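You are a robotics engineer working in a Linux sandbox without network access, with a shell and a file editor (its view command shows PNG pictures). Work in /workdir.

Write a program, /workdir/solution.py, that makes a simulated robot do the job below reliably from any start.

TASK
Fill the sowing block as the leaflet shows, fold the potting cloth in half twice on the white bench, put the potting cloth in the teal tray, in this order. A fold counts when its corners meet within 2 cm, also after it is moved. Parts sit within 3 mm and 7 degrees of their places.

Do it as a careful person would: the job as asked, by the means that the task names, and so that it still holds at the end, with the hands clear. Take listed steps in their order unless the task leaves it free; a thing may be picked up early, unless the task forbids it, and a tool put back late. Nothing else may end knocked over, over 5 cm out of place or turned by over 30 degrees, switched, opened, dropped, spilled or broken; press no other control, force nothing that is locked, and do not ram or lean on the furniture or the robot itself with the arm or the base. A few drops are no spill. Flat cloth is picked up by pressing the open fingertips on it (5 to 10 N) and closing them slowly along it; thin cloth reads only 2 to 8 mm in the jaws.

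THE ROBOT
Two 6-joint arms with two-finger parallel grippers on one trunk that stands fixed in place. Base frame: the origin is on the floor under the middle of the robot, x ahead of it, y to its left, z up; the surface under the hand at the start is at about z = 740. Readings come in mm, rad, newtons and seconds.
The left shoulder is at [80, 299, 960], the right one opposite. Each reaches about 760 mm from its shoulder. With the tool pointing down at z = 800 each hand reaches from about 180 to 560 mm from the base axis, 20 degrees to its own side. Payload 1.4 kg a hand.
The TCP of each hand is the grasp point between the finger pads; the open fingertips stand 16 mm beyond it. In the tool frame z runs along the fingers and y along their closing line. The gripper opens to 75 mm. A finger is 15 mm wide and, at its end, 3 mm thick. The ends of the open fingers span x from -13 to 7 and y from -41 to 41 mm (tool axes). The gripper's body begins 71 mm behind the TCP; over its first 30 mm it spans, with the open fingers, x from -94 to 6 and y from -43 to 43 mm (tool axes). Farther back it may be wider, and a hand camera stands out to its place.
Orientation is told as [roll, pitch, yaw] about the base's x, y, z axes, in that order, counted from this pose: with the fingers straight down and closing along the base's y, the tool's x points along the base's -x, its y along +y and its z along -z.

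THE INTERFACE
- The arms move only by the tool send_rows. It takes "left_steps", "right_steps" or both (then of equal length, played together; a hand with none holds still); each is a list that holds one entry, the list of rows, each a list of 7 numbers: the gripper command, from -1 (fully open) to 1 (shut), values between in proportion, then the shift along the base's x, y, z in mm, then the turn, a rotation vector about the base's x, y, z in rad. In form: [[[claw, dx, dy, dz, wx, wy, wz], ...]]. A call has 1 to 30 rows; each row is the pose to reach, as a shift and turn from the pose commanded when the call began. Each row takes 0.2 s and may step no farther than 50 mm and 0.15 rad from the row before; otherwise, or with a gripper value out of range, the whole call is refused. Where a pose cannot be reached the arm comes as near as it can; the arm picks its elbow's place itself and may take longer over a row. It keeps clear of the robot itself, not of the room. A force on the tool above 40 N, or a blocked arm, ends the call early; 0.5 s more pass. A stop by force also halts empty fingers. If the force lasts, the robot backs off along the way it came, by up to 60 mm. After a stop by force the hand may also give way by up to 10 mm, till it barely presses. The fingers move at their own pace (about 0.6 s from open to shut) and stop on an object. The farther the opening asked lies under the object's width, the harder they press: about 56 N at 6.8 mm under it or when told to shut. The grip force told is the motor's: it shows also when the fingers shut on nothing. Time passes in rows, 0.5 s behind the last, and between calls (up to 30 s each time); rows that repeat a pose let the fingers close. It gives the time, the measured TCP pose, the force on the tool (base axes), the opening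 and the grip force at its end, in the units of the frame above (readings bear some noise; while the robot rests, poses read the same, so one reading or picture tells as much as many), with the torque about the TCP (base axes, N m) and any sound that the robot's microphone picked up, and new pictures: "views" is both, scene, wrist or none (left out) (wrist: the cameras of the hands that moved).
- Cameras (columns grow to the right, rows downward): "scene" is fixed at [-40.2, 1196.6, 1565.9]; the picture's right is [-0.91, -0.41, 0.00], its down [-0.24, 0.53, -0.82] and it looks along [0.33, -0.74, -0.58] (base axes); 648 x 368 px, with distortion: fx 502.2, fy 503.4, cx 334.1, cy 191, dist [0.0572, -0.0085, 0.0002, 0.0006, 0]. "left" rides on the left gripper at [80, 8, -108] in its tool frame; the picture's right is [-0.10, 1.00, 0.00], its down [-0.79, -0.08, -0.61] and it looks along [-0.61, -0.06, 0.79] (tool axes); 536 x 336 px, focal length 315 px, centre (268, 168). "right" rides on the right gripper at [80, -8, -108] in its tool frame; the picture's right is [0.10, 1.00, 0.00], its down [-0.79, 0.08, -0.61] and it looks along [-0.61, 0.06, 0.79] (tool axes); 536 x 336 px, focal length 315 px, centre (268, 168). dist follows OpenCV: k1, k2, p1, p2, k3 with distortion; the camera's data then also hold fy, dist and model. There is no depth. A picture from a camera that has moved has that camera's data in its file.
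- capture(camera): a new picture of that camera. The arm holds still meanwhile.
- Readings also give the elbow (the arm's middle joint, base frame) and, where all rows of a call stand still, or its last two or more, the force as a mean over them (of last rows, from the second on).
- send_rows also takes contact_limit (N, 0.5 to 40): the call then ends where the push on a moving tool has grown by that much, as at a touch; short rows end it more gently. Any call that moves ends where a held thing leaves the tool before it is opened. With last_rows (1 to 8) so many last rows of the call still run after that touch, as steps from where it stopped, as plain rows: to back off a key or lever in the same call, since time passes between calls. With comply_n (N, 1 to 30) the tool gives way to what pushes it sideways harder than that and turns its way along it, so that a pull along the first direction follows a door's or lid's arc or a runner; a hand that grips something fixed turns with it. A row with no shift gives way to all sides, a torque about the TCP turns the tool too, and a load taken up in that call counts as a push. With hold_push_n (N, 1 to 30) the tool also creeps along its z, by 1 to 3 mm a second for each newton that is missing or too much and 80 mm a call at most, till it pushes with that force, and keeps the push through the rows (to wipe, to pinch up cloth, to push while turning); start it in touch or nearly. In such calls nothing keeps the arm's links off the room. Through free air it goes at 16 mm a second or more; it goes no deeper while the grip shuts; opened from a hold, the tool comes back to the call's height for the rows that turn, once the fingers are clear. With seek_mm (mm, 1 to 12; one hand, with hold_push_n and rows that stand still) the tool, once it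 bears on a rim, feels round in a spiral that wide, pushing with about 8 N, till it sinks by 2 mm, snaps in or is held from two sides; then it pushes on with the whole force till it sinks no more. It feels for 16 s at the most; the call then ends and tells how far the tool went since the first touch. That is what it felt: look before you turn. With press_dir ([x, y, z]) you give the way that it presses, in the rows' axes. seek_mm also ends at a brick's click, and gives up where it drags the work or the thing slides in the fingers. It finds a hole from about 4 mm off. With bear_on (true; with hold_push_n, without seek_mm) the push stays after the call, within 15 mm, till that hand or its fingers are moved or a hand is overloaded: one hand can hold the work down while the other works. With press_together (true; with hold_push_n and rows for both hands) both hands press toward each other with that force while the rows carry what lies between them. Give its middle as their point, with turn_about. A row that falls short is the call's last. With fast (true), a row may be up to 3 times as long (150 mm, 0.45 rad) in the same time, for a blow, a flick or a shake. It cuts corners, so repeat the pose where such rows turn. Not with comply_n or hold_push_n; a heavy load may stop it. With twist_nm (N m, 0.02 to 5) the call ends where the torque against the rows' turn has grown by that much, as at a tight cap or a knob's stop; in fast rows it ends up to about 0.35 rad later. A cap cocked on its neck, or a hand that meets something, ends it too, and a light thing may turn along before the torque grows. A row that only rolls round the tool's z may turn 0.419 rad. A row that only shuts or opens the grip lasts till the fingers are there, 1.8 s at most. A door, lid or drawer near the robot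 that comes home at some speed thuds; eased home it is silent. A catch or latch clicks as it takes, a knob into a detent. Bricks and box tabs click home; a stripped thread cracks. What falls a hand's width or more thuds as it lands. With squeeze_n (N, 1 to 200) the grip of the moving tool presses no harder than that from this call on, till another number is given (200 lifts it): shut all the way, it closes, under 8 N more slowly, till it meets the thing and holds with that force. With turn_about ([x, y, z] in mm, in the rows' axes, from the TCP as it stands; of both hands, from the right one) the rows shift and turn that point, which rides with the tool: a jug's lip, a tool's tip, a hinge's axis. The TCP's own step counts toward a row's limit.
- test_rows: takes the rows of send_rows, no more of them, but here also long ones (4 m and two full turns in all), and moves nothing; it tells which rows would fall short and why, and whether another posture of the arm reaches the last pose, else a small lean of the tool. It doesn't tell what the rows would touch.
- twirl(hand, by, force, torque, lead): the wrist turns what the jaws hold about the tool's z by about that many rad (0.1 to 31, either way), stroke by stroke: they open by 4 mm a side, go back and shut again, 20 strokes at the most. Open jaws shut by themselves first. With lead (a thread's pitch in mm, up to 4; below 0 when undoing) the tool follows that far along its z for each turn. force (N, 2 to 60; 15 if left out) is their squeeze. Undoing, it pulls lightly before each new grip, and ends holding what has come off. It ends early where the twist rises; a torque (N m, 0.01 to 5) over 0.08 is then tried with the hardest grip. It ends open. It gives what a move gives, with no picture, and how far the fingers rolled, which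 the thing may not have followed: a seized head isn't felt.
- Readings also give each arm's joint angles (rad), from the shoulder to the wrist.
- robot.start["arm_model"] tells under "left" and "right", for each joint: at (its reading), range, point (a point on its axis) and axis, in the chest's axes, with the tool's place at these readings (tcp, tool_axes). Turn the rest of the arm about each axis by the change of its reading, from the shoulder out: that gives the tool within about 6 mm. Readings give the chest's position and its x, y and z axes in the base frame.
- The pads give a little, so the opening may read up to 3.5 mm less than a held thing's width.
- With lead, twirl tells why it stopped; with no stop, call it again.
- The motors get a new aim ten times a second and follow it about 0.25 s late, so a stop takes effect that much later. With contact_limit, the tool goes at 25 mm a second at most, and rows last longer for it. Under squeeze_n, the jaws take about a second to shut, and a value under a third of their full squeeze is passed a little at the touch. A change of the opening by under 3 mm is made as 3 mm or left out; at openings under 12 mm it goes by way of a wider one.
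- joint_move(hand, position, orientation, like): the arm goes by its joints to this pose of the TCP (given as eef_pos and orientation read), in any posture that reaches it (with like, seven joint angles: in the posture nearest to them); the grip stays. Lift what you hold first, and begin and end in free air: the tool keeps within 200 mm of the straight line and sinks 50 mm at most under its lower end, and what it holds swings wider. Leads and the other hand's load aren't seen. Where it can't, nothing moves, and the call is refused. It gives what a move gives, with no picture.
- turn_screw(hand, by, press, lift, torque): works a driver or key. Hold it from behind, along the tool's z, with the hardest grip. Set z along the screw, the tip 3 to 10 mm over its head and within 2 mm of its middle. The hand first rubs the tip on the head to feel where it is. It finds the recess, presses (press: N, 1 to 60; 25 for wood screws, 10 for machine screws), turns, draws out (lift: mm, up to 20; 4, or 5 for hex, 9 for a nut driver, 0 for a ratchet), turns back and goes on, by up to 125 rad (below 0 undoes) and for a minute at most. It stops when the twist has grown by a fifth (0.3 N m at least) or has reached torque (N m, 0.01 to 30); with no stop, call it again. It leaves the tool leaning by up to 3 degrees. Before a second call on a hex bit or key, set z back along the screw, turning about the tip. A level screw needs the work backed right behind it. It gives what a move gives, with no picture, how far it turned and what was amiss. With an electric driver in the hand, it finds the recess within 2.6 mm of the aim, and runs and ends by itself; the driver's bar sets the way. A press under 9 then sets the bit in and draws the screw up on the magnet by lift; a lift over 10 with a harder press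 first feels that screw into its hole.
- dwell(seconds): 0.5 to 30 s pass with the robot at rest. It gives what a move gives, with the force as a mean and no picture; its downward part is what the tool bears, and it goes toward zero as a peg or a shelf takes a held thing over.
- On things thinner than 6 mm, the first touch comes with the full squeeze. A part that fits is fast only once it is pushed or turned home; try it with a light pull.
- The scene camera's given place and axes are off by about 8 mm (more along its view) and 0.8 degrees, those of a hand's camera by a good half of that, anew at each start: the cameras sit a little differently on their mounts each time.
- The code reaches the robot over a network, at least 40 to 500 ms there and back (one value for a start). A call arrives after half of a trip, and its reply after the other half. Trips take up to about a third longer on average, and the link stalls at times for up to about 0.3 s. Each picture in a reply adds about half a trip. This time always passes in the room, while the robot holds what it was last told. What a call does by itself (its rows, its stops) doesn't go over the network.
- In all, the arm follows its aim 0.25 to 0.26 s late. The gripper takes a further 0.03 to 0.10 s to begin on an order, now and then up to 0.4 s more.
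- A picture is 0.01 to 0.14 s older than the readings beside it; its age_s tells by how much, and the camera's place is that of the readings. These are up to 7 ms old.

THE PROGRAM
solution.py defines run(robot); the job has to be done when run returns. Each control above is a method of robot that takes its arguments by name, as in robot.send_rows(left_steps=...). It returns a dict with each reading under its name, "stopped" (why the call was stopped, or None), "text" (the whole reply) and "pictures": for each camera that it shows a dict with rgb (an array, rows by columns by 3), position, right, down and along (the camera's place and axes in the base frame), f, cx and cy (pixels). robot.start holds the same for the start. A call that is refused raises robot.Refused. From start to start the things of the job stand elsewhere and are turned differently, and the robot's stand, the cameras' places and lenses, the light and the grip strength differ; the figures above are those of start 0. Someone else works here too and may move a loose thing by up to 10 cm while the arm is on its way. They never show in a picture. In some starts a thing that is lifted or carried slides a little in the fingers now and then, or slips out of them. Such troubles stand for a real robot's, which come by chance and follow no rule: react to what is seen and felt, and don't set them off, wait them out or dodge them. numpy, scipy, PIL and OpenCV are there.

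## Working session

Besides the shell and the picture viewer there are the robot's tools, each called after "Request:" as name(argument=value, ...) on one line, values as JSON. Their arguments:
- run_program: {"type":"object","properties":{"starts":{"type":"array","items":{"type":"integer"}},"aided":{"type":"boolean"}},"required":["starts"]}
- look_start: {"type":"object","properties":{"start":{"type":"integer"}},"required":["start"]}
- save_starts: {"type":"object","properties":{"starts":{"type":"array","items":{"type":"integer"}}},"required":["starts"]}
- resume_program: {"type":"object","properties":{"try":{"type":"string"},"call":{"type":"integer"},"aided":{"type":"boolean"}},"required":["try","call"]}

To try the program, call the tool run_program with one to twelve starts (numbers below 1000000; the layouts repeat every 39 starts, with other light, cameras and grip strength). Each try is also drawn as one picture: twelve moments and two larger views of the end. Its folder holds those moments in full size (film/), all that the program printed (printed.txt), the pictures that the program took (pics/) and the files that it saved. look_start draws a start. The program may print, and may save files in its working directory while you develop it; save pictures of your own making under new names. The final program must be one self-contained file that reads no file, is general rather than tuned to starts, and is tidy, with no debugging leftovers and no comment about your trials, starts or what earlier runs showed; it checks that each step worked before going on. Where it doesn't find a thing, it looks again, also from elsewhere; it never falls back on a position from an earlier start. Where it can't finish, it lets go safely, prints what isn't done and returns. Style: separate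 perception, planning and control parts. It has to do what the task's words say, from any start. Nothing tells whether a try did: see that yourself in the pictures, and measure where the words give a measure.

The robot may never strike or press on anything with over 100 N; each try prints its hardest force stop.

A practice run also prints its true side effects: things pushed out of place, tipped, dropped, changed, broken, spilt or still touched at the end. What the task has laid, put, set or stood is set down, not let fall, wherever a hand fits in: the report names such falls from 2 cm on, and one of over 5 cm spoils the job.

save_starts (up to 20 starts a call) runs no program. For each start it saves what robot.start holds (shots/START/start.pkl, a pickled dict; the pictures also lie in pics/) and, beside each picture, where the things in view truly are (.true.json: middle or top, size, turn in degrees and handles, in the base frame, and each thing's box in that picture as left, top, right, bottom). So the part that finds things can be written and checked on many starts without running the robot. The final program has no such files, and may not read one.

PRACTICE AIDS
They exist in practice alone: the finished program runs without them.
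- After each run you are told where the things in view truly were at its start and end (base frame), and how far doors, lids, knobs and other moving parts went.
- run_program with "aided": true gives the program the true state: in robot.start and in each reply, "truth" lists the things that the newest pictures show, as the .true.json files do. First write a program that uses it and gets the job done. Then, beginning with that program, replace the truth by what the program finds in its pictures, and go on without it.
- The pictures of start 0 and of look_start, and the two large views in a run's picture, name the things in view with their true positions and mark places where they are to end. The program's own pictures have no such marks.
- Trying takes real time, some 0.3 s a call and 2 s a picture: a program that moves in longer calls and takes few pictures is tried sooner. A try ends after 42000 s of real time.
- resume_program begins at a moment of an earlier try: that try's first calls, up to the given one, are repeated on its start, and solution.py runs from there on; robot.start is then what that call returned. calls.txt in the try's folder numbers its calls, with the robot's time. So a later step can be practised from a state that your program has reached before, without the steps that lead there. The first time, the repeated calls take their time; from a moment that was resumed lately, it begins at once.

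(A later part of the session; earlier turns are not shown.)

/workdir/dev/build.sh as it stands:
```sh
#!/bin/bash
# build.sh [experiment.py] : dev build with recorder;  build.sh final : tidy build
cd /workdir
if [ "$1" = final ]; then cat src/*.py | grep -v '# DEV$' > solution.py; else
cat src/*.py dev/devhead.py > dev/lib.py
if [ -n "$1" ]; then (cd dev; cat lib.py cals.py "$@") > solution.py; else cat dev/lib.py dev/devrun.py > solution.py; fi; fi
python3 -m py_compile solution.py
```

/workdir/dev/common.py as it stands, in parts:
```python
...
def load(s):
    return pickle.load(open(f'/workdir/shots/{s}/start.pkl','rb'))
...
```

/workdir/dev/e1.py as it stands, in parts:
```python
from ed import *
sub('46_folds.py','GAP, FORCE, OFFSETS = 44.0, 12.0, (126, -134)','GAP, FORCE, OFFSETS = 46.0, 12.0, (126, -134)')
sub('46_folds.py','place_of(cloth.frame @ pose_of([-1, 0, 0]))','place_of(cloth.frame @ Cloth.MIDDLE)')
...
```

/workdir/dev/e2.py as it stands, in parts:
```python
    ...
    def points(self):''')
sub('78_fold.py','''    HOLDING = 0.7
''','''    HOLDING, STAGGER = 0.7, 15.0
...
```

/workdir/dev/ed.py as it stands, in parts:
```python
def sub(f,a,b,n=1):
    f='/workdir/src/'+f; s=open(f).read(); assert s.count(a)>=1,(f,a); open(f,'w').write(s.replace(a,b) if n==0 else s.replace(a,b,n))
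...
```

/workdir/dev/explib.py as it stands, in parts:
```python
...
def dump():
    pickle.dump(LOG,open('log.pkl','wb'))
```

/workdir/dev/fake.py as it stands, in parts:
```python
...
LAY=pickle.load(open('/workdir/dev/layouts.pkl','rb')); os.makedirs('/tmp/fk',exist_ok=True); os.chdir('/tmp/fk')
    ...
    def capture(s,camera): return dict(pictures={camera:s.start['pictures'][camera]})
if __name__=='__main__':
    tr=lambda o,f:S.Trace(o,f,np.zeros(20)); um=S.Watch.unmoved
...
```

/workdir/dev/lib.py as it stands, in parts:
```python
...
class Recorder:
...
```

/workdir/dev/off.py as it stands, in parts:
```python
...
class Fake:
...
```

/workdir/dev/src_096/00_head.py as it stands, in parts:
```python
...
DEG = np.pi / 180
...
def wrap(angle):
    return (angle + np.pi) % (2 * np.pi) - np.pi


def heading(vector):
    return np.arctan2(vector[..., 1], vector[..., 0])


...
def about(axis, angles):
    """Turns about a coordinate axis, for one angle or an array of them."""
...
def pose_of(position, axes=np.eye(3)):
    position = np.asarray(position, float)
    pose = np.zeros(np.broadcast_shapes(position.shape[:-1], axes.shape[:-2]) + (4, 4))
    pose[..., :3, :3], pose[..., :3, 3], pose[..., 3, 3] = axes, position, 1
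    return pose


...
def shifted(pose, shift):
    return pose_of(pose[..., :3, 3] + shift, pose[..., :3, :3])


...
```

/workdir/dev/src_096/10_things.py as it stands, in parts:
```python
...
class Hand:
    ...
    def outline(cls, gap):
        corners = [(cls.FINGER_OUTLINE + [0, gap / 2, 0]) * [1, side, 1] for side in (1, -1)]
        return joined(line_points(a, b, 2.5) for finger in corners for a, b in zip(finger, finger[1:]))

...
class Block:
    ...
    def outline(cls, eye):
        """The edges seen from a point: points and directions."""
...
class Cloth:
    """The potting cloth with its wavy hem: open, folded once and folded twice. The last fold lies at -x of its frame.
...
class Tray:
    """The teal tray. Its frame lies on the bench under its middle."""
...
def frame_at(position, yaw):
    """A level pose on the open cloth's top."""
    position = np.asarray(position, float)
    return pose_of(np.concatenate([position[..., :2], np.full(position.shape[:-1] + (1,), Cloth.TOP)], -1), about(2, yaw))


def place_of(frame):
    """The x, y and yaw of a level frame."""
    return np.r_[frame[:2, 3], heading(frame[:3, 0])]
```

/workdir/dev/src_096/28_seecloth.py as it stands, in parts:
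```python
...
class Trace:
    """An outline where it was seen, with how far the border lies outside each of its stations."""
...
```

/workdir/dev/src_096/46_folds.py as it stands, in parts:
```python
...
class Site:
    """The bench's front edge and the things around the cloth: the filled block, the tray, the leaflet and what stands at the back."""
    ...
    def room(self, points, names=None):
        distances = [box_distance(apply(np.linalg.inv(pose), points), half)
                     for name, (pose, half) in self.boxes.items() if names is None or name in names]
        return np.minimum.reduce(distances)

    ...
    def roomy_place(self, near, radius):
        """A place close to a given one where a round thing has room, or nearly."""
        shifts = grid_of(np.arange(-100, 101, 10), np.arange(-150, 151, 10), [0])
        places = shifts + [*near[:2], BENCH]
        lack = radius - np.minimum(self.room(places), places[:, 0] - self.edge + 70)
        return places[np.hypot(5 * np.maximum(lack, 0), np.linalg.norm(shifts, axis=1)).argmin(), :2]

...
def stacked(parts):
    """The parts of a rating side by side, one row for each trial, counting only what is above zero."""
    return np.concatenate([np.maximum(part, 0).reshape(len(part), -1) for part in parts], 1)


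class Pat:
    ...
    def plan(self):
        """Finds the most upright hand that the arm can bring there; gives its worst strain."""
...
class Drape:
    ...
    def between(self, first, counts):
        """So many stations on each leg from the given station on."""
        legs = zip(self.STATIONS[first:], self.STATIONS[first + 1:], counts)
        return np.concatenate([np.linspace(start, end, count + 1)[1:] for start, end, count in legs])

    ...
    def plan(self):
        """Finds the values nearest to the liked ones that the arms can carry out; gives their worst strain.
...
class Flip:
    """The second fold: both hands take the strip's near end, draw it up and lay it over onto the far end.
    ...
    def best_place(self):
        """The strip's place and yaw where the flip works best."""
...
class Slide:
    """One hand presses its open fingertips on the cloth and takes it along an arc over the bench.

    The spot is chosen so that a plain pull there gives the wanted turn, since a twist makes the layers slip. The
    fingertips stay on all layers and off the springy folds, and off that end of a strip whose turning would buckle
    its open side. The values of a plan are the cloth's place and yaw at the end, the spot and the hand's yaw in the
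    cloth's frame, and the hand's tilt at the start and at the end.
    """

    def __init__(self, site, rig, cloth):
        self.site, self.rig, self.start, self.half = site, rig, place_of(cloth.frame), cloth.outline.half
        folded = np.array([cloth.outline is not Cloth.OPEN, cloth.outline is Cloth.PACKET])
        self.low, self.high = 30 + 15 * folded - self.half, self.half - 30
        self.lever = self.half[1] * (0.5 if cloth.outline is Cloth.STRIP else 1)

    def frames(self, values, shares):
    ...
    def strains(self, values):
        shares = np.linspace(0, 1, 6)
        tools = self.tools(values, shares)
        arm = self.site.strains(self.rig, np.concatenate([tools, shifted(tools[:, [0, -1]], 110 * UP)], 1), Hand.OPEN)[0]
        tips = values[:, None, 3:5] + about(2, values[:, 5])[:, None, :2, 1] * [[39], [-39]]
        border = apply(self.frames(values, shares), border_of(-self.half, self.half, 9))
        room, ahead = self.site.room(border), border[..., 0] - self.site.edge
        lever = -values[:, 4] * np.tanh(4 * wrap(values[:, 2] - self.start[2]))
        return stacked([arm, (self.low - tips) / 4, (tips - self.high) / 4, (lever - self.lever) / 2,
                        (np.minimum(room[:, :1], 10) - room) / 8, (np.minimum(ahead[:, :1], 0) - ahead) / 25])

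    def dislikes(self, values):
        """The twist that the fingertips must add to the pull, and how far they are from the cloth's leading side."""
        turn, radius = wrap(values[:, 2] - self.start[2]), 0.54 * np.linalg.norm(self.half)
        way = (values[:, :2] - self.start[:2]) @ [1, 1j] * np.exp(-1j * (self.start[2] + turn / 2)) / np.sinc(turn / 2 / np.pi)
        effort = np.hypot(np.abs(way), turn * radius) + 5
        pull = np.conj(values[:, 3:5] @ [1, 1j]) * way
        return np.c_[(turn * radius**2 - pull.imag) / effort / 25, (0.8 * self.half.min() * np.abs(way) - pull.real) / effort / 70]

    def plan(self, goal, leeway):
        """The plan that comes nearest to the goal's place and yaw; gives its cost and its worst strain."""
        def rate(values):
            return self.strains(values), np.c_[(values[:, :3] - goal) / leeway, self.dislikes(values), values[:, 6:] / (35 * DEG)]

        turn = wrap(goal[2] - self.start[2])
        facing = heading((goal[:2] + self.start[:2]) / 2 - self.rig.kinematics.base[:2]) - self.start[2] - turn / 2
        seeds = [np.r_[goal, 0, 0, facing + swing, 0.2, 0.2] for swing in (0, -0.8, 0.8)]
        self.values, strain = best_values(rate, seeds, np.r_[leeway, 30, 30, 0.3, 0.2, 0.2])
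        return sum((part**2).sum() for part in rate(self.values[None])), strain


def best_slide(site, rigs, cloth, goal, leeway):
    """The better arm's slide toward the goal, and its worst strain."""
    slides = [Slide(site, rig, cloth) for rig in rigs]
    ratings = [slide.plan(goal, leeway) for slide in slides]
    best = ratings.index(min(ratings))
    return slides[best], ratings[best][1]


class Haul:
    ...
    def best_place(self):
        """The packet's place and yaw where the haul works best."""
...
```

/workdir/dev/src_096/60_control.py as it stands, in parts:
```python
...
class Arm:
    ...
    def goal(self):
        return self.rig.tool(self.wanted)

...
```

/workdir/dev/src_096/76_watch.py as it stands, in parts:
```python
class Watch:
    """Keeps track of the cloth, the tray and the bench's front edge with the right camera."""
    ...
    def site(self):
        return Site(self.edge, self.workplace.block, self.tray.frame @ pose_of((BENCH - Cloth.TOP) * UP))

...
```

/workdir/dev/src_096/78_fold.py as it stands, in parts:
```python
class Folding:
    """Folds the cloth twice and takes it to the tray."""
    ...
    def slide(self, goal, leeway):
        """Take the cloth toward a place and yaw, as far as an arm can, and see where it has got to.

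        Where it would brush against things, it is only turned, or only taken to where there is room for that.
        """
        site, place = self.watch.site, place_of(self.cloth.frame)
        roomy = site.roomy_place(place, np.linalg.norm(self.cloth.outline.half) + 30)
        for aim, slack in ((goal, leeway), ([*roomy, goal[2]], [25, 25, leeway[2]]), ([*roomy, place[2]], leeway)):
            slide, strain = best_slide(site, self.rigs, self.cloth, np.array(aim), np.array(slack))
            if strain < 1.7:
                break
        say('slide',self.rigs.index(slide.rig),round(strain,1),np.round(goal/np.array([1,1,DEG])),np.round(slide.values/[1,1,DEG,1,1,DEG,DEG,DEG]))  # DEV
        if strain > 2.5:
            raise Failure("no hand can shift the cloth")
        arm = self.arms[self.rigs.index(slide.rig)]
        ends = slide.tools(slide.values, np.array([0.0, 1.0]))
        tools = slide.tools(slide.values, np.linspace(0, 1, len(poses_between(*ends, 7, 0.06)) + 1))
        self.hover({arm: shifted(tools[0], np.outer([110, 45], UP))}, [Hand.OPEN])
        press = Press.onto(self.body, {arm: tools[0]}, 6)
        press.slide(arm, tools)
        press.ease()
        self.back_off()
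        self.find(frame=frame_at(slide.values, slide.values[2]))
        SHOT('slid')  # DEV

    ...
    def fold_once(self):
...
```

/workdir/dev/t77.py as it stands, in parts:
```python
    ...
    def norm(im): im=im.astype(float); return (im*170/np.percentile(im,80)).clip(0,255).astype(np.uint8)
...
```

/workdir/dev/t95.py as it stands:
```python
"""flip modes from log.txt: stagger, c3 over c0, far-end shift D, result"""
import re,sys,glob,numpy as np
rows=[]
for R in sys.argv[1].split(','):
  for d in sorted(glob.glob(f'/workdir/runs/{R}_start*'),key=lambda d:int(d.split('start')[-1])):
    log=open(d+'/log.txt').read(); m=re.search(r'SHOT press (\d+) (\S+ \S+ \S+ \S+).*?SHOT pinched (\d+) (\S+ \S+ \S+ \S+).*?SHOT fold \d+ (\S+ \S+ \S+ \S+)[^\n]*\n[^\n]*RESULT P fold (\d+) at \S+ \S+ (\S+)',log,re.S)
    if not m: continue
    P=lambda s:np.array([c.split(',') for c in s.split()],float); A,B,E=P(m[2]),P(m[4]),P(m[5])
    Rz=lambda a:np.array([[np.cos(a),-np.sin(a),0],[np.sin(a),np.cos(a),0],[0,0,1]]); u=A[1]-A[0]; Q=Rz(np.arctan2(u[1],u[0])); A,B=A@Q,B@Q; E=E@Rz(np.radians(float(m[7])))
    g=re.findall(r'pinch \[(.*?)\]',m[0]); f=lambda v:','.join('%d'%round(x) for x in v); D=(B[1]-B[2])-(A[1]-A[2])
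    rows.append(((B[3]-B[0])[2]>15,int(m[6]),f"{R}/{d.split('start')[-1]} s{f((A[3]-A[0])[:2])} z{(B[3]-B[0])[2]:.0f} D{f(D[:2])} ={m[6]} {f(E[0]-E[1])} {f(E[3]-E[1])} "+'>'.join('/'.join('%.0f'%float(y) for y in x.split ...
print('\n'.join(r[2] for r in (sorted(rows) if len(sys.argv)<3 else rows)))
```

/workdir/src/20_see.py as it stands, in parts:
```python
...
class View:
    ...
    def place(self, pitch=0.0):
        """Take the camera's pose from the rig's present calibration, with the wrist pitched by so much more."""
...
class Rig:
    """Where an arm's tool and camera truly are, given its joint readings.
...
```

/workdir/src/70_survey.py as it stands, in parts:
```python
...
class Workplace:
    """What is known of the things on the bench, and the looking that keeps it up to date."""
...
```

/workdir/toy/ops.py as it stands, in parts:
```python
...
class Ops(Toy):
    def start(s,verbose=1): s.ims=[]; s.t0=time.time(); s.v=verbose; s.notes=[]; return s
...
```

```bash
cd /workdir/dev; echo "" > devrun.py; ./build.sh; rm -rf ../__pycache__; cat > u7.py <<'E'
"""cache the strips' places and goals of all layouts"""
from fake import *
tr=lambda o,f:S.Trace(o,f,np.zeros(20))
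S.Watch.find_cloth=lambda s,g,*r:tr(*g); S.Watch.find_tray=lambda s,v=():None; S.Watch.unmoved=lambda *a:True; S.say=lambda *a:None
out={}
for n in range(int(sys.argv[1]),39,2):
    l=LAY[n%39]; C=l['C']; c=C.mean(0); t=l['tray'] or [c[0],c[1]-320,-90]
    def survey(s): s.edge=max(160,l['edge']); s.tray=tr(S.Tray.OUTER,S.frame_at(t[:2],t[2]*S.DEG)); return tr(S.Cloth.OPEN,S.frame_at(c,S.heading(C[0]+C[3]-C[1]-C[2])-np.pi/2))
    S.Watch.survey=survey; S._CLOCK[:]=0,0; r=S.Recorder(Fake(n)); W=S.Workplace(r); W.block=S.pose_of([*l['block'][:2],768],S.about(2,l['block'][2]*S.DEG))
    try: F=S.Folding(W); F.fold_once()
    except S.Failure: continue
    out[n]=dict(edge=F.watch.edge,block=W.block,tray=F.watch.site.tray,strip=F.cloth.frame,goal=S.Flip(F.watch.site,F.rigs,F.cloth).best_place(),known=bool(l['tray']))
pickle.dump(out,open(f'/workdir/dev/strips{sys.argv[1]}.pkl','wb'))
E
export OMP_NUM_THREADS=1 OPENBLAS_NUM_THREADS=1; (python3 u7.py 0 & python3 u7.py 1; wait); cat > u8.py <<'E'
from off import *
D={**pickle.load(open('strips0.pkl','rb')),**pickle.load(open('strips1.pkl','rb'))}
st=load(0); rigs=[Rig(st,s) for s in('left','right')]
I=lambda a:' '.join('%d'%round(x) for x in np.ravel(a))
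if __name__=='__main__':
  for n in sorted(D):
    d=D[n]; site=Site(d['edge'],d['block'],d['tray']); c=Trace(Cloth.STRIP,d['strip'],np.zeros(20))
    s,strain=best_slide(site,rigs,c,d['goal'],np.array([12,12,5*DEG]))
    print(n,'e',I(d['edge']),'tray',I(place_of(d['tray'])/[1,1,DEG]),'' if d['known'] else '?','blk',I(d['block'][:2,3]),'from',I(place_of(c.frame)[:2]),'goal',I(d['goal'][:2]),'LR'[rigs.index(s.rig)],round(strain,1),I(s.values[:6]/[1,1,DEG,1,1,DEG]),'tw',I(25*s.dislikes(s.values[None])[0,0]))
E
time python3 u8.py
```

```text
0 e 160 tray 414 -343 -90 ? blk 530 283 from 378 -26 goal 477 -133 L 2.8 445 -88 95 -30 15 -166 tw 66
1 e 203 tray 492 -460 -71  blk 525 223 from 379 -101 goal 448 -141 R 0.2 449 -141 92 -39 -81 0 tw 55
2 e 303 tray 562 -343 -69  blk 602 335 from 389 -18 goal 505 -68 R 1.4 512 -54 86 -32 -72 -11 tw 26
3 e 253 tray 581 -505 -109  blk 620 237 from 385 -50 goal 490 -69 R 0.1 491 -68 88 -34 -81 -9 tw 30
4 e 303 tray 618 -393 -75  blk 640 317 from 391 -30 goal 505 -66 R 1.2 515 -61 86 -31 -79 -12 tw 23
5 e 253 tray 561 -403 -100  blk 552 247 from 380 -65 goal 487 -116 R 0.7 483 -111 91 -39 -57 0 tw 40
6 e 160 tray 467 -382 -116  blk 507 291 from 379 -22 goal 486 -129 R 3.7 486 -110 85 -39 -56 0 tw 34
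7 e 253 tray 419 -475 -95  blk 617 266 from 380 -34 goal 492 -68 R 0.1 494 -67 88 -35 -76 -7 tw 29
8 e 253 tray 494 -320 -90 ? blk 572 481 from 381 6 goal 490 -68 R 1.8 482 -43 90 -39 -58 0 tw 40
9 e 160 tray 490 -358 -101  blk 547 344 from 380 -14 goal 487 -79 R 1.6 486 -69 88 -39 -58 0 tw 37
10 e 303 tray 594 -419 -84  blk 654 307 from 391 -32 goal 505 -70 R 1.2 516 -66 86 -30 -78 -14 tw 24
11 e 253 tray 582 -432 -78  blk 598 337 from 380 -32 goal 489 -66 R 0.1 490 -66 88 -35 -72 -6 tw 32
12 e 303 tray 624 -404 -89  blk 676 299 from 391 -39 goal 505 -68 R 1.2 515 -64 86 -27 -74 -19 tw 27
13 e 303 tray 611 -352 -95  blk 623 280 from 391 -28 goal 505 -67 R 1.3 514 -52 88 -25 -81 -21 tw 26
14 e 203 tray 449 -399 -76  blk 530 311 from 380 -31 goal 489 -116 R 0.6 487 -112 91 -39 -43 0 tw 39
15 e 203 tray 475 -386 -90 ? blk 513 250 from 377 -64 goal 449 -129 R 1.5 448 -113 93 -39 -79 0 tw 56
16 e 160 tray 497 -458 -101  blk 499 247 from 379 -72 goal 475 -171 R 0.1 479 -172 89 -39 -57 0 tw 39
17 e 253 tray 577 -361 -120  blk 620 345 from 379 -22 goal 490 -67 R 1.2 482 -50 89 -35 -81 -6 tw 33
18 e 203 tray 414 -408 -90 ? blk 513 250 from 383 -61 goal 452 -126 R 0.3 453 -128 95 -39 -52 0 tw 60
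19 e 303 tray 565 -404 -120  blk 643 310 from 390 -29 goal 505 -65 R 1.2 516 -61 86 -30 -78 -14 tw 23
20 e 253 tray 443 -328 -88  blk 619 312 from 377 -5 goal 491 -70 R 1.8 482 -44 89 -35 -78 -7 tw 35
21 e 253 tray 450 -358 -90 ? blk 612 335 from 381 -31 goal 489 -73 R 1.1 487 -65 88 -34 -80 -8 tw 32
22 e 160 tray 417 -391 -106  blk 524 335 from 380 -34 goal 489 -88 R 0.1 491 -89 88 -39 -56 0 tw 35
23 e 303 tray 640 -447 -96  blk 634 317 from 391 -32 goal 505 -66 R 1.2 515 -61 86 -30 -80 -14 tw 23
24 e 160 tray 399 -340 -90  blk 531 337 from 379 -15 goal 495 -91 R 2.8 496 -75 89 -39 -47 0 tw 34
25 e 203 tray 503 -412 -76  blk 549 258 from 376 -57 goal 458 -106 R 0.1 460 -107 92 -39 -68 0 tw 49
26 e 303 tray 475 -295 -91  blk 670 392 from 391 26 goal 505 -67 R 2.5 504 -17 87 -39 -52 -1 tw 35
27 e 203 tray 436 -298 -105  blk 557 412 from 380 35 goal 488 -66 R 2.5 481 -32 90 -39 -48 0 tw 42
28 e 203 tray 452 -291 -90 ? blk 558 395 from 380 28 goal 491 -67 R 2.6 472 -23 94 -40 -47 0 tw 49
29 e 253 tray 571 -371 -63  blk 637 342 from 380 -32 goal 491 -66 R 0.1 492 -65 89 -32 -81 -11 tw 30
30 e 203 tray 526 -365 -91  blk 552 238 from 360 -36 goal 457 -88 R 0.9 457 -82 89 -39 -68 0 tw 38
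31 e 253 tray 477 -388 -67  blk 596 343 from 380 -33 goal 490 -63 R 0.1 492 -63 89 -32 -81 -10 tw 30
32 e 253 tray 563 -353 -95  blk 576 399 from 382 -21 goal 490 -64 R 0.4 489 -59 89 -34 -78 -8 tw 34
33 e 203 tray 389 -402 -95  blk 576 253 from 371 -42 goal 479 -70 R 0.2 480 -70 88 -35 -80 -5 tw 29
34 e 203 tray 466 -412 -90 ? blk 552 298 from 379 -34 goal 464 -89 R 0.2 464 -90 92 -39 -59 0 tw 50
35 e 303 tray 642 -395 -97  blk 615 282 from 391 -34 goal 505 -62 R 1.2 515 -59 87 -27 -73 -19 tw 27
36 e 160 tray 344 -428 -83  blk 524 271 from 380 -47 goal 476 -149 R 0.1 480 -150 89 -39 -48 0 tw 40
37 e 203 tray 513 -425 -58  blk 576 251 from 380 -58 goal 481 -96 R 0.1 483 -96 92 -39 -57 0 tw 40
38 e 253 tray 565 -406 -94  blk 637 417 from 380 -31 goal 490 -69 R 0.1 492 -69 89 -33 -78 -9 tw 32
real	1m1.985s
user	1m1.510s
sys	0m0.167s
```

```bash
cd /workdir/dev; for s in 096_start117 096_start135 096_start151; do grep -m1 "search teal" ../runs/$s/log.txt; done; for l in 8 15 21 28; do for d in ../runs/*_start*; do s=${d##*start}; if [ $((s%39)) = $l ]; then grep -m1 "search teal" $d/log.txt 2>/dev/null | sed "s/^/L$l /"; fi; done | tail -1; done
cat > u9.py <<'E'
from u8 import *
for n in (6,9,20,24,26,27):
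    d=D[n]; site=Site(d['edge'],d['block'],d['tray'])
    for dy in (0,20,40):
        c=Trace(Cloth.STRIP,shifted(d['strip'],[0,dy,0]),np.zeros(20))
        s=Slide(site,rigs[1],c); cost,strain=s.plan(d['goal'],np.array([40,60,5*DEG])); v=s.values
        print(n,'from',I(s.start[:2]),'goal',I(d['goal'][:2]),round(strain,1),I(v[:6]/[1,1,DEG,1,1,DEG]),'tw',I(25*s.dislikes(v[None])[0,0]),'dir',I((heading(v[:2]-s.start[:2])-v[2]/2)/DEG))
E
python3 u9.py
```

```text
[409 656s]   search teal tray (array([ 459.73, -376.32,  123.06]), np.float64(1.0), np.float64(3.7))
[414 822s]   search teal tray (array([ 428.42, -447.15,   74.13]), np.float64(1.0), np.float64(2.8))
[458 772s]   search teal tray (array([ 488.13, -444.32,  106.54]), np.float64(1.0), np.float64(2.3))
L8 [516 854s]   search teal tray (array([ 538.92, -359.46,  -83.86]), np.float64(1.0), np.float64(2.0))
L15 [411 668s]   search teal tray (array([ 487.27, -421.81,   57.24]), np.float64(1.0), np.float64(2.9))
L21 [422 629s]   search teal tray (array([ 469.27, -364.44, -122.14]), np.float64(1.0), np.float64(1.6))
L28 [417 616s]   search teal tray (array([ 482.37, -311.57,   66.91]), np.float64(1.0), np.float64(1.4))
6 from 379 -22 goal 486 -129 3.1 484 -96 80 -39 -74 0 tw 28 dir -75
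6 from 379 -2 goal 486 -129 2.4 488 -108 84 -39 -46 0 tw 32 dir -86
6 from 379 18 goal 486 -129 1.6 491 -116 86 -39 -33 0 tw 30 dir -93
9 from 380 -14 goal 487 -79 1.0 485 -57 85 -37 -81 -3 tw 29 dir -65
9 from 380 6 goal 487 -79 0.3 494 -70 88 -39 -40 0 tw 36 dir -78
9 from 380 26 goal 487 -79 0.1 496 -93 89 -39 -24 0 tw 32 dir -90
20 from 377 -5 goal 491 -70 0.3 490 -10 89 -31 -81 -12 tw 26 dir -47
20 from 377 15 goal 491 -70 0.2 496 -37 88 -36 -64 -6 tw 32 dir -68
20 from 377 35 goal 491 -70 0.3 501 -52 89 -39 -31 0 tw 33 dir -80
24 from 379 -15 goal 495 -91 1.2 467 -57 84 -39 -81 0 tw 38 dir -67
24 from 379 5 goal 495 -91 1.6 512 -74 88 -39 -34 0 tw 29 dir -75
24 from 379 25 goal 495 -91 0.6 487 -81 90 -39 -29 0 tw 37 dir -90
26 from 391 26 goal 505 -67 0.7 526 38 89 -17 -81 -35 tw 18 dir -39
26 from 391 46 goal 505 -67 0.8 540 18 88 -18 -75 -33 tw 22 dir -55
26 from 391 66 goal 505 -67 1.0 551 -6 87 -23 -43 -25 tw 30 dir -68
27 from 380 35 goal 488 -66 0.8 465 16 89 -37 -81 -3 tw 42 dir -57
27 from 380 55 goal 488 -66 0.4 494 -15 89 -39 -43 0 tw 36 dir -76
27 from 380 75 goal 488 -66 0.4 492 -40 89 -39 -14 0 tw 34 dir -91
```

```bash
cd /workdir/dev; python3 - <<'E'
import pickle
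L=pickle.load(open('layouts.pkl','rb'))
for n,t in {0:(459.7,-376.3,123-180),18:(428.4,-447.2,74.1-180),34:(488.1,-444.3,106.5-180),8:(538.9,-359.5,-83.9),15:(487.3,-421.8,57.2-180),21:(469.3,-364.4,-122.1),28:(482.4,-311.6,66.9-180)}.items(): L[n]['tray']=list(t)
pickle.dump(L,open('layouts.pkl','wb'))
E
export OMP_NUM_THREADS=1 OPENBLAS_NUM_THREADS=1; (python3 u7.py 0 & python3 u7.py 1; wait)
cat > u10.py <<'E'
from u8 import *
for n in sorted(D):
  d=D[n]; site=Site(d['edge'],d['block'],d['tray'])
  for dy in (-12,0,12):
    c=Trace(Cloth.STRIP,shifted(d['strip'],[0,dy,0]),np.zeros(20)); goal=d['goal']; leeway=[12,12,5*DEG]; place=place_of(c.frame)
    roomy = site.roomy_place(place, np.linalg.norm(c.outline.half) + 30)
    for k,(aim, slack) in enumerate(((goal, leeway),(goal,[40,60,leeway[2]]), ([*roomy, goal[2]], [25, 25, leeway[2]]), ([*roomy, place[2]], leeway))):
        s, strain = best_slide(site, rigs, c, np.array(aim), np.array(slack))
        if strain < 1.7: break
    v=s.values
    if k or s.rig is rigs[0]: print(n,'from',I(s.start[:2]),'goal',I(d['goal'][:2]),'aim',k,'LR'[rigs.index(s.rig)],round(strain,1),I(v[:6]/[1,1,DEG,1,1,DEG]),'tw',I(25*s.dislikes(v[None])[0,0]),'dir',I((heading(v[:2]-s.start[:2])-v[2]/2)/DEG))
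E
python3 u10.py
```

```text
0 from 379 -40 goal 478 -132 aim 1 L 0.7 434 -35 88 -1 -54 -99 tw 73 dir -39
0 from 379 -28 goal 478 -132 aim 1 L 0.7 433 -62 86 -1 -3 -81 tw 86 dir -75
0 from 379 -16 goal 478 -132 aim 1 L 0.6 404 -106 90 -14 101 -41 tw 47 dir -120
6 from 379 -34 goal 486 -129 aim 1 L 1.1 396 -97 88 -25 57 -157 tw 67 dir -119
6 from 379 -22 goal 486 -129 aim 1 L 0.8 405 -104 88 -23 64 -154 tw 57 dir -116
6 from 379 -10 goal 486 -129 aim 1 L 0.5 412 -112 89 -22 77 -154 tw 44 dir -116
9 from 380 -26 goal 487 -79 aim 1 R 1.5 477 -52 84 -39 -81 0 tw 30 dir -57
20 from 377 -17 goal 491 -70 aim 1 R 0.4 485 5 89 -15 -81 -39 tw 29 dir -33
20 from 377 -5 goal 491 -70 aim 1 R 0.3 490 -10 89 -31 -81 -12 tw 26 dir -47
21 from 380 -7 goal 489 -72 aim 1 R 0.3 500 -13 89 -28 -81 -17 tw 24 dir -47
21 from 380 5 goal 489 -72 aim 1 R 0.2 501 -23 89 -31 -81 -13 tw 26 dir -58
24 from 379 -27 goal 495 -91 aim 1 R 1.6 461 -49 82 -39 -81 0 tw 38 dir -56
24 from 379 -15 goal 495 -91 aim 1 R 1.2 467 -57 84 -39 -81 0 tw 38 dir -67
24 from 379 -3 goal 495 -91 aim 2 R 0.0 379 -3 92 -1 -22 42 tw 95 dir -1
26 from 391 14 goal 505 -67 aim 1 L 0.6 519 57 89 -4 -81 -117 tw 18 dir -26
26 from 391 26 goal 505 -67 aim 1 L 0.7 528 44 89 -1 -81 -97 tw 23 dir -37
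26 from 391 38 goal 505 -67 aim 1 R 0.8 535 26 88 -19 -81 -31 tw 18 dir -49
27 from 380 23 goal 488 -66 aim 1 L 0.6 464 68 89 -4 -81 -65 tw 36 dir -17
27 from 380 35 goal 488 -66 aim 1 R 0.8 465 16 89 -37 -81 -3 tw 42 dir -57
27 from 380 47 goal 488 -66 aim 1 R 0.4 497 0 88 -31 -81 -12 tw 30 dir -66
28 from 379 33 goal 490 -62 aim 1 R 0.4 467 35 91 -33 -81 -10 tw 39 dir -44
28 from 379 45 goal 490 -62 aim 1 L 0.2 468 26 91 -7 -81 -124 tw 54 dir -57
28 from 379 57 goal 490 -62 aim 1 L 0.2 469 13 91 -23 -74 -155 tw 53 dir -72
```

```bash
cd /workdir/dev; for s in 143 117; do sed -n '/SHOT start/,$p' ../runs/096_start$s/log.txt | grep -v "settle\|search\|unmoved" | cut -c1-150; done; python3 t95.py 096
```

```text
[442 671s] SHOT start 442 373,165,2 396,-158,1 739,-139,1 715,184,1 top 3 g 0.0 0.0
[442 671s] RESULT O start 0 at 554 16 5 | -169,163 -172,-161 172,-169 173,155
[442 671s] OFFS O 0 -1 -2 -4 -1 | - -2 0 0 1 | -2 0 -2 -1 -2 | 0 0 0 0 0
[442 671s] drape 3.9 [342, 26, 0, 15, 32, 15, 30, 11, 12, 12, 10, 20, 20]
[442 671s] slide 1 0.0 [462. -40.   0.] [ 462.  -14.   -0. -121.  -49.   -7.    1.   -0.]
[461 707s] SHOT slid 461 318,154,2 304,-170,1 646,-186,1 660,132,1 top 2 g 0.0 0.0
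[461 707s] RESULT O slid 0 at 482 -16 -2 | -170,164 -171,-161 171,-163 172,155
[461 707s] OFFS O 0 1 1 1 1 | -2 -1 0 0 0 | 1 1 0 1 0 | 0 1 -9 -8 -1
[461 707s] drape 0.1 [304, 25, 0, 12, 12, 12, 12, 3, -1, 5, 9, 20, 20]
[478 742s]   pinch [2.6, 2.6]
[495 778s] SHOT fold 494 461,187,1 458,-137,1 459,-141,3 458,182,3 top 17 g 24.5 0.0
[495 778s] RESULT S fold 6 at 380 18 0 | 81,169 78,-155 79,-159 78,164
[495 778s] OFFS S -3 -2 6 1 -3 | 7 4 0 -1 -1 | 1 -3 -3 -2 9 | 2 1 -1 0 0
[495 778s] flip inf False
[495 778s] slide 0 0.9 [498. -66.  91.] [467.  57.  90.  -0. -81. -86.  11.  24.]
[517 834s] SHOT slid 517 339,204,1 638,92,1 643,91,3 343,199,3 top 17 g 74.6 0.0
[517 834s] RESULT S slid 7 at 465 71 71 | 84,163 76,-156 77,-161 80,158
[517 834s] OFFS S -4 -3 5 1 0 | 3 0 -3 -3 -2 | 1 -2 -1 -3 8 | 2 -1 -2 -2 -1
[517 834s] flip inf False
[517 834s] slide 1 0.1 [498. -66.  91.] [498. -66.  91. -38.  12.  -2.  15.   1.]
[538 873s] SHOT slid 538 330,26,1 648,32,1 653,34,3 335,23,3 top 18 g 74.6 0.0
[538 873s] RESULT S slid 6 at 497 -51 92 | 84,163 77,-155 79,-160 81,158
[538 873s] OFFS S -5 -4 5 0 -2 | 2 0 -3 -2 -2 | 0 -4 -2 -3 8 | 3 -1 -3 -2 -3
[538 873s] flip 0.2 [330, 25, 2, -82, 0, 0, 30, -2, 1, 29, 1, -26, 31, 0, 0, 18, -2, -12, 18, -1, -25, 19]
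[549 900s] SHOT press 549 331,26,1 648,32,1 653,34,3 338,23,8 top 17 g 48.5 44.6
[550 903s]   pinch [6.7, 5.3]
[552 908s]   pinch [4.6, 5.3]
[554 911s] SHOT pinched 554 368,25,18 646,31,1 643,42,1 368,19,22 top 39 g 4.1 4.6
[560 919s]   far end [ 3.  0. -2. -0. -0. -5.  0.  1.  2.  2. 22. -9. -8. 25. 25.]
[560 919s] end [456.6  45.6  11.5] [  1. -26.  31.  -3. -19.  20.]
[560 919s] SHOT in 560 342,25,107 464,40,1 459,52,1 343,19,111 top 126 g 4.1 4.3
[565 924s]   far end [ 4. -0. -2.  1. -1. -7. -6. -6. nan nan -4. -3. -3. -1.  0.]
[565 924s] end [458.3  49.5  10.4] [  1. -25.  31.  -3. -19.  19.]
[565 924s] SHOT in 565 390,31,67 464,40,1 459,52,1 392,26,71 top 85 g 4.1 4.3
[566 927s] SHOT laid 566 426,40,13 464,41,1 458,52,3 429,35,16 top 32 g 3.8 4.3
[569 933s] SHOT under 569 453,56,2 463,41,0 458,52,0 466,48,14 top 26 g 29.8 29.5
[582 954s] SHOT fold 581 453,57,10 464,41,1 458,52,3 465,46,19 top 26 g 29.8 0.0
[582 954s] RESULT P fold 21 at 400 -39 5 | 62,91 71,74 66,86 73,79
[582 954s] OFFS P 0 0 -1 0 -3 | -2 1 0 1 3 | -3 4 2 -2 -9 | -10 7 1 2 -1
[591 968s] haul 8.3 [400, -39, 5, 20, 4, -37, 11, 41, 20]
[591 968s] slide 0 0.1 [468. -21.  92.] [469. -13.  91.   3. -40. -91.  16.  25.]
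[613 1021s] SHOT slid 613 394,63,11 413,68,1 401,67,3 409,71,19 top 24 g 72.7 0.0
[613 1021s] RESULT P slid 22 at 468 -21 75 | 62,93 72,76 68,87 74,80
[613 1021s] OFFS P -1 0 -1 0 -8 | -3 3 1 2 0 | -2 3 0 -4 -11 | -19 4 0 3 0
[622 1034s] haul 0.8 [468, -21, 75, 4, 5, 7, 5, 40, 21]
[628 1044s] SHOT beak 628 394,63,11 413,68,1 401,67,3 409,71,19 top 24 g 72.7 42.5
[630 1049s] SHOT gripped 630 393,62,12 413,67,1 400,66,3 408,70,19 top 36 g 72.7 2.6
[632 1056s] SHOT in 632 363,-250,16 382,-238,5 370,-246,7 374,-239,23 top 42 g 72.7 2.4
[644 1077s] SHOT tray 644 362,-249,15 382,-238,5 370,-246,7 374,-238,23 top 31 g 72.7 0.0
[644 1077s] RESULT P tray 25 at 464 -300 101 | 69,91 76,69 70,83 78,77
[644 1077s] OFFS P -1 -1 -1 2 -4 | -4 0 -1 0 -3 | -2 1 0 -2 -5 | -3 0 -2 0 -2
[690 1147s] SHOT patted 689 363,-249,16 382,-238,5 370,-246,7 372,-234,18 top 31 g 72.7 6.0
[691 1150s] END
[419 672s] SHOT start 419 226,123,2 262,-198,1 603,-166,1 563,148,16 top 16 g 0.0 0.0
[419 672s] RESULT O start 0 at 415 -20 6 | -172,163 -171,-160 171,-166 166,151
[419 672s] OFFS O 1 2 3 1 - | - 1 1 1 1 | 1 2 1 2 1 | 0 1 2 - 2
[419 672s] drape 0.2 [307, -26, -1, 13, 12, 13, 12, 0, 0, 9, 5, 20, 20]
[433 709s]   pinch [2.6, 2.5]
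[450 745s] SHOT fold 449 465,137,1 460,-187,1 462,-191,3 460,133,3 top 18 g 24.4 0.0
[450 745s] RESULT S fold 7 at 382 -32 0 | 84,169 78,-155 80,-159 79,165
[450 745s] OFFS S -2 -1 7 1 -2 | 6 3 0 -1 0 | 1 -3 -2 0 9 | 2 1 -1 0 1
[450 745s] flip inf False
[450 745s] slide 0 0.1 [ 509. -136.   90.] [337. -57.  89.  15. 132. -90.   2. -16.]
[472 805s] SHOT slid 472 198,50,1 499,-70,1 503,-70,3 201,45,3 top 18 g 75.0 0.0
[472 805s] RESULT S slid 6 at 323 -87 69 | 83,166 80,-158 81,-161 80,162
[472 805s] OFFS S -2 0 10 4 -1 | 4 0 -6 -8 -8 | 6 0 -3 -1 7 | -2 -1 -2 -1 0
[472 805s] flip inf False
[472 805s] slide 1 1.5 [ 509. -136.   90.] [ 498. -127.   87.  -18.  -34.   -7.    4.   13.]
[491 841s] SHOT slid 491 321,-44,1 645,-52,1 649,-50,3 326,-48,3 top 18 g 75.0 0.0
[491 841s] RESULT S slid 7 at 488 -128 90 | 86,166 75,-158 77,-162 82,161
[491 841s] OFFS S -6 -4 5 1 0 | 4 2 -1 -1 -3 | 1 -4 -3 -1 10 | 4 0 -1 0 -1
[491 841s] flip 0.3 [321, -46, 0, -83, 0, 0, 29, -1, -1, 27, 3, -22, 32, 0, 0, 17, -2, -10, 18, 0, -28, 17]
[505 870s] SHOT press 505 322,-45,1 645,-52,1 649,-50,3 327,-48,5 top 18 g 46.9 43.8
[506 874s]   pinch [4.4, 4.0]
[508 876s] SHOT pinched 508 357,-52,18 641,-55,1 644,-52,3 356,-53,23 top 38 g 4.2 3.8
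[514 884s]   far end [ 1. -0. -5.  1.  0.  4.  6.  7.  8.  9.  6.  4.  5. 10. 14.]
[514 884s] end [459.7 -44.2   8.7] [  2. -22.  31.  -0. -23.  18.]
[514 884s] SHOT in 514 327,-51,104 460,-44,1 463,-41,3 328,-52,110 top 121 g 4.2 3.8
[519 890s]   far end [ 1. -0. -2.  0.  1. -1. -0. -1. -1. -2. -4. -1.  0. -1. -4.]
[519 890s] end [464.7 -43.2   4.6] [  2. -22.  31.   0. -23.  18.]
[519 890s] SHOT in 519 390,-61,62 460,-44,1 463,-41,3 392,-61,68 top 79 g 4.0 3.8
[520 893s] SHOT laid 520 428,-55,16 460,-44,1 463,-41,3 430,-55,21 top 42 g 4.0 3.8
[523 898s] SHOT under 523 472,-66,27 505,-42,0 508,-40,2 477,-67,40 top 43 g 29.6 29.4
[537 921s] SHOT fold 536 508,-55,22 504,-42,1 507,-40,3 515,-51,18 top 43 g 30.0 0.0
[537 921s] RESULT P fold 25 at 432 -120 -7 | 67,75 62,87 64,89 74,80
[537 921s] OFFS P 0 -4 -5 -2 0 | -3 3 0 0 3 | 0 0 -2 -9 -17 | - 0 0 3 -1
[546 935s] haul 11.7 [432, -120, -7, 9, -14, -41, 22, 40, 9]
[546 935s] slide 1 0.0 [ 319. -143.  121.] [ 317. -144.  121.   14.   45.  -74.    0.    0.]
[567 986s] SHOT slid 567 308,-68,22 299,-69,1 298,-66,3 310,-61,18 top 43 g 30.0 0.0
[567 986s] RESULT P slid 23 at 356 -164 -24 | -83,68 -91,64 -93,66 -84,76
[567 986s] OFFS P - 12 5 2 -1 | -1 -6 -7 -6 -7 | -2 10 - 5 7 | -2 -2 -4 -13 -23
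[576 1000s] haul 14.1 [356, -164, -24, 11, -12, 27, 56, 76, 42]
[576 1000s] slide 1 0.1 [ 314. -143.  122.] [ 306. -139.  122.   51.   16.   -0.    2.    3.]
[597 1043s] SHOT slid 597 288,-226,22 295,-231,1 293,-234,3 281,-229,18 top 34 g 30.0 0.0
[597 1043s] RESULT P slid 23 at 323 -130 -69 | 78,-67 85,-62 87,-65 78,-74
[597 1043s] OFFS P 0 8 3 2 2 | -2 -1 -3 -10 -18 | - 8 6 3 1 | -1 -4 -4 -4 -6
[607 1059s] haul 17.3 [323, -130, -69, -14, 8, -12, 38, 56, 19]
[607 1059s] slide 1 0.1 [ 321. -133.  119.] [ 320. -143.  119.  -31.   16.  188.    3.    3.]
[627 1100s] SHOT slid 627 277,-37,22 269,-38,1 269,-34,3 282,-31,18 top 28 g 30.0 0.0
[627 1100s] RESULT P slid 23 at 311 -138 148 | 82,-67 89,-62 91,-66 81,-75
[627 1100s] OFFS P -1 9 4 2 2 | -1 -2 -5 -8 -15 | - 7 5 3 0 | -1 -5 -6 -5 -6
[636 1115s] haul 1.0 [311, -138, 148, -3, -5, 26, 21, 40, 19]
[642 1128s] SHOT beak 642 277,-37,22 269,-38,1 269,-34,3 282,-31,18 top 28 g 30.0 42.9
[644 1132s] SHOT gripped 644 277,-36,22 270,-37,1 269,-34,3 283,-31,18 top 32 g 30.0 2.0
[646 1140s] SHOT in 646 472,-261,24 466,-262,5 468,-261,6 482,-263,22 top 38 g 30.0 2.0
[657 1160s] SHOT tray 657 472,-261,24 466,-262,5 468,-261,6 481,-262,22 top 37 g 30.0 0.0
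[657 1160s] RESULT P tray 23 at 455 -371 119 | 87,-68 89,-63 89,-65 82,-76
[657 1160s] OFFS P -8 5 0 0 0 | -3 -4 -5 -9 -21 | - 1 -1 2 -1 | -3 -5 -6 -6 -9
[676 1189s] SHOT patted 675 464,-261,24 456,-263,5 458,-262,6 472,-262,22 top 36 g 30.0 6.0
[677 1191s] END
096/141 s5,-3 z4 D3,-2 =14 0,-2,12 2,-6,12 6/5
096/119 s5,-4 z4 D-1,1 =15 4,-6,12 6,-8,11 4/5
096/144 s6,-3 z4 D0,-1 =15 5,0,13 5,-7,12 4/4
096/151 s4,-4 z5 D-1,0 =15 4,-3,13 4,-7,12 7/10>6/6
096/155 s5,-5 z4 D0,1 =16 4,7,14 4,-2,12 6/4>5/4
096/127 s6,-4 z6 D0,1 =17 1,1,14 2,-9,14 7/4>8/3>8/3
096/143 s7,-3 z4 D8,-9 =21 -10,17,9 1,5,18 7/5>5/5
096/117 s5,-3 z5 D1,-1 =25 6,-12,21 12,-8,17 4/4
096/126 s5,-4 z4 D0,0 =27 22,2,8 24,-4,8 7/4>4/4
096/135 s7,-7 z27 D0,1 =15 0,-4,14 5,-9,8 6/8>6/6
```

```bash
cd /workdir/dev; cat > /tmp/e.py <<'E'
from ed import *
f='46_folds.py'
sub(f,'''    The spot is chosen so that a plain pull there gives the wanted turn, since a twist makes the layers slip. The
    fingertips stay on all layers and off the springy folds, and off that end of a strip whose turning would buckle
    its open side. The values of a plan are the cloth's place and yaw at the end, the spot and the hand's yaw in the
    cloth's frame, and the hand's tilt at the start and at the end.
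''','''    The spot is chosen so that a plain pull there gives the wanted turn, since a twist makes the layers slip. The
    fingertips stay on all layers and off the springy folds. A strip buckles where it is pushed along or bent toward
    its open side, so on that end the pull is kept lengthwise. The values of a plan are the cloth's place and yaw at
    the end, the spot and the hand's yaw in the cloth's frame, and the hand's tilt at the start and at the end.
''')
sub(f,'''        self.lever = self.half[1] * (0.5 if cloth.outline is Cloth.STRIP else 1)
''','''        self.frail = cloth.outline is Cloth.STRIP
''')
between(f,'''        lever = -values[:, 4] * np.tanh''','''    def plan(self, goal, leeway):''','''        return stacked([arm, (self.low - tips) / 4, (tips - self.high) / 4, self.frail * self.buckling(values),
                        (np.minimum(room[:, :1], 10) - room) / 8, (np.minimum(ahead[:, :1], 0) - ahead) / 25])

    def load(self, values):
        """The pull in the cloth's frame, as a complex share of the whole effort, and the twist that the fingertips must add."""
        turn, radius = wrap(values[:, 2] - self.start[2]), 0.54 * np.linalg.norm(self.half)
        way = (values[:, :2] - self.start[:2]) @ [1, 1j] * np.exp(-1j * (self.start[2] + turn / 2)) / np.sinc(turn / 2 / np.pi)
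        effort = np.hypot(np.abs(way), turn * radius) + 5
        return way / effort, (turn * radius**2 - (values[:, 3:5] @ [1, -1j] * way).imag) / effort

    def buckling(self, values):
        (pull, twist), y = self.load(values), values[:, 4]
        lever = np.maximum(-y * np.tanh(4 * wrap(values[:, 2] - self.start[2])), 0)
        return np.c_[(lever - self.half[1] / 2) / 2, lever * (pull.real - 0.9 * np.sign(y) * pull.imag) / 2, (np.abs(twist) - 46) / 8]

    def dislikes(self, values):
        """The twist, and how far the fingertips are from the cloth's leading side."""
        pull, twist = self.load(values)
        return np.c_[twist / 25, (0.8 * self.half.min() * np.abs(pull) - (values[:, 3:5] @ [1, -1j] * pull).real) / 70]

''')
sub(f,'''        seeds = [np.r_[goal, 0, 0, facing + swing, 0.2, 0.2] for swing in (0, -0.8, 0.8)]''','''        seeds = [np.r_[goal, 0, y, facing + swing, 0.2, 0.2] for y in self.half[1] * np.array([-0.4, 0.4]) for swing in (0, -0.8, 0.8)]''')
f='78_fold.py'
sub(f,'''        Where it would brush against things, it is only turned, or only taken to where there is room for that.''','''        Where it would brush against things, it is only taken roughly there, or only turned, or only given room for that.''')
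sub(f,'''        for aim, slack in ((goal, leeway), ([*roomy, goal[2]], [25, 25, leeway[2]]), ([*roomy, place[2]], leeway)):''','''        for aim, slack in ((goal, leeway), (goal, [40, 60, leeway[2]]), ([*roomy, goal[2]], [40, 40, leeway[2]]), ([*roomy, place[2]], leeway)):''')
E
PYTHONPATH=. python3 /tmp/e.py; sed -i 's/\[25, 25, leeway/[40, 40, leeway/; s/if k or s.rig is rigs\[0\]:/if k or s.rig is rigs[0] or strain>1.45 or v[2]<80*DEG or s.load(v[None])[1][0]>50:/; s/for n in sorted(D):/for n in sorted(D)[int(sys.argv[1])::2]:/' u10.py; export OMP_NUM_THREADS=1 OPENBLAS_NUM_THREADS=1; time (python3 u10.py 0 > /tmp/a0 & python3 u10.py 1 > /tmp/a1; wait); sort -n /tmp/a0 /tmp/a1
```

```text
0 from 379 -16 goal 478 -132 aim 2 L 0.2 336 -71 88 0 132 -91 tw 28 dir -172
0 from 379 -28 goal 478 -132 aim 2 L 0.2 334 -78 88 0 132 -90 tw 31 dir -176
0 from 379 -40 goal 478 -132 aim 2 L 0.2 332 -84 88 0 132 -90 tw 33 dir -180
1 from 379 -101 goal 448 -141 aim 0 R 1.0 450 -140 91 -40 -81 0 tw 54 dir -74
1 from 379 -113 goal 448 -141 aim 0 R 0.8 450 -140 92 -40 -81 0 tw 52 dir -66
1 from 379 -89 goal 448 -141 aim 0 R 1.1 450 -140 91 -40 -81 0 tw 55 dir -81
6 from 379 -10 goal 486 -129 aim 1 R 0.5 414 -112 89 -39 83 0 tw 34 dir -116
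6 from 379 -22 goal 486 -129 aim 1 L 0.8 397 -107 90 -16 101 -37 tw 47 dir -123
6 from 379 -34 goal 486 -129 aim 1 R 1.2 387 -103 91 -39 93 0 tw 48 dir -129
9 from 380 -14 goal 487 -79 aim 0 R 1.6 486 -69 88 -39 -58 0 tw 36 dir -71
9 from 380 -26 goal 487 -79 aim 1 R 1.5 480 -52 84 -37 -81 -3 tw 29 dir -56
15 from 383 -58 goal 449 -129 aim 0 R 0.5 443 -137 94 -40 93 0 tw 50 dir -100
15 from 383 -70 goal 449 -129 aim 0 R 1.4 449 -122 89 -40 -81 0 tw 57 dir -83
18 from 383 -61 goal 452 -126 aim 0 R 0.6 448 -139 96 -40 93 0 tw 51 dir -98
18 from 383 -73 goal 452 -126 aim 0 R 1.4 454 -124 94 -40 -81 0 tw 57 dir -82
20 from 377 -17 goal 491 -70 aim 1 R 1.2 469 -21 89 -36 -81 -5 tw 36 dir -47
20 from 377 -5 goal 491 -70 aim 1 R 0.3 488 -12 89 -29 -81 -16 tw 28 dir -48
21 from 380 -7 goal 489 -72 aim 1 R 0.3 500 -14 90 -27 -81 -19 tw 25 dir -48
21 from 380 17 goal 489 -72 aim 0 R 1.5 492 -60 91 -39 -35 0 tw 39 dir -80
21 from 380 5 goal 489 -72 aim 1 R 0.2 502 -23 89 -29 -80 -16 tw 27 dir -58
24 from 379 -15 goal 495 -91 aim 1 R 1.2 468 -57 84 -39 -81 0 tw 37 dir -67
24 from 379 -27 goal 495 -91 aim 1 R 1.6 457 -50 82 -39 -81 0 tw 41 dir -57
24 from 379 -3 goal 495 -91 aim 1 R 0.8 473 -64 85 -39 -76 0 tw 38 dir -75
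26 from 391 14 goal 505 -67 aim 1 R 0.8 530 50 88 -39 -4 -1 tw 51 dir -30
26 from 391 26 goal 505 -67 aim 1 R 1.3 522 17 89 -19 -81 -32 tw 24 dir -48
26 from 391 38 goal 505 -67 aim 1 R 0.8 534 25 88 -23 -78 -25 tw 18 dir -49
27 from 380 23 goal 488 -66 aim 2 R 1.7 448 19 89 -39 -81 -1 tw 50 dir -48
27 from 380 35 goal 488 -66 aim 1 R 1.1 484 9 85 -35 -81 -6 tw 30 dir -57
27 from 380 47 goal 488 -66 aim 1 R 0.4 496 0 88 -33 -74 -9 tw 31 dir -66
28 from 379 33 goal 490 -62 aim 1 R 0.7 468 28 91 -30 -81 -14 tw 42 dir -49
28 from 379 45 goal 490 -62 aim 1 R 0.4 468 22 91 -34 -81 -8 tw 43 dir -60
28 from 379 57 goal 490 -62 aim 1 R 0.6 427 -41 91 -39 66 0 tw 42 dir -109
30 from 360 -48 goal 457 -88 aim 0 R 1.6 455 -77 89 -39 -80 0 tw 35 dir -61
real	3m42.702s
user	6m54.129s
sys	0m0.353s
```

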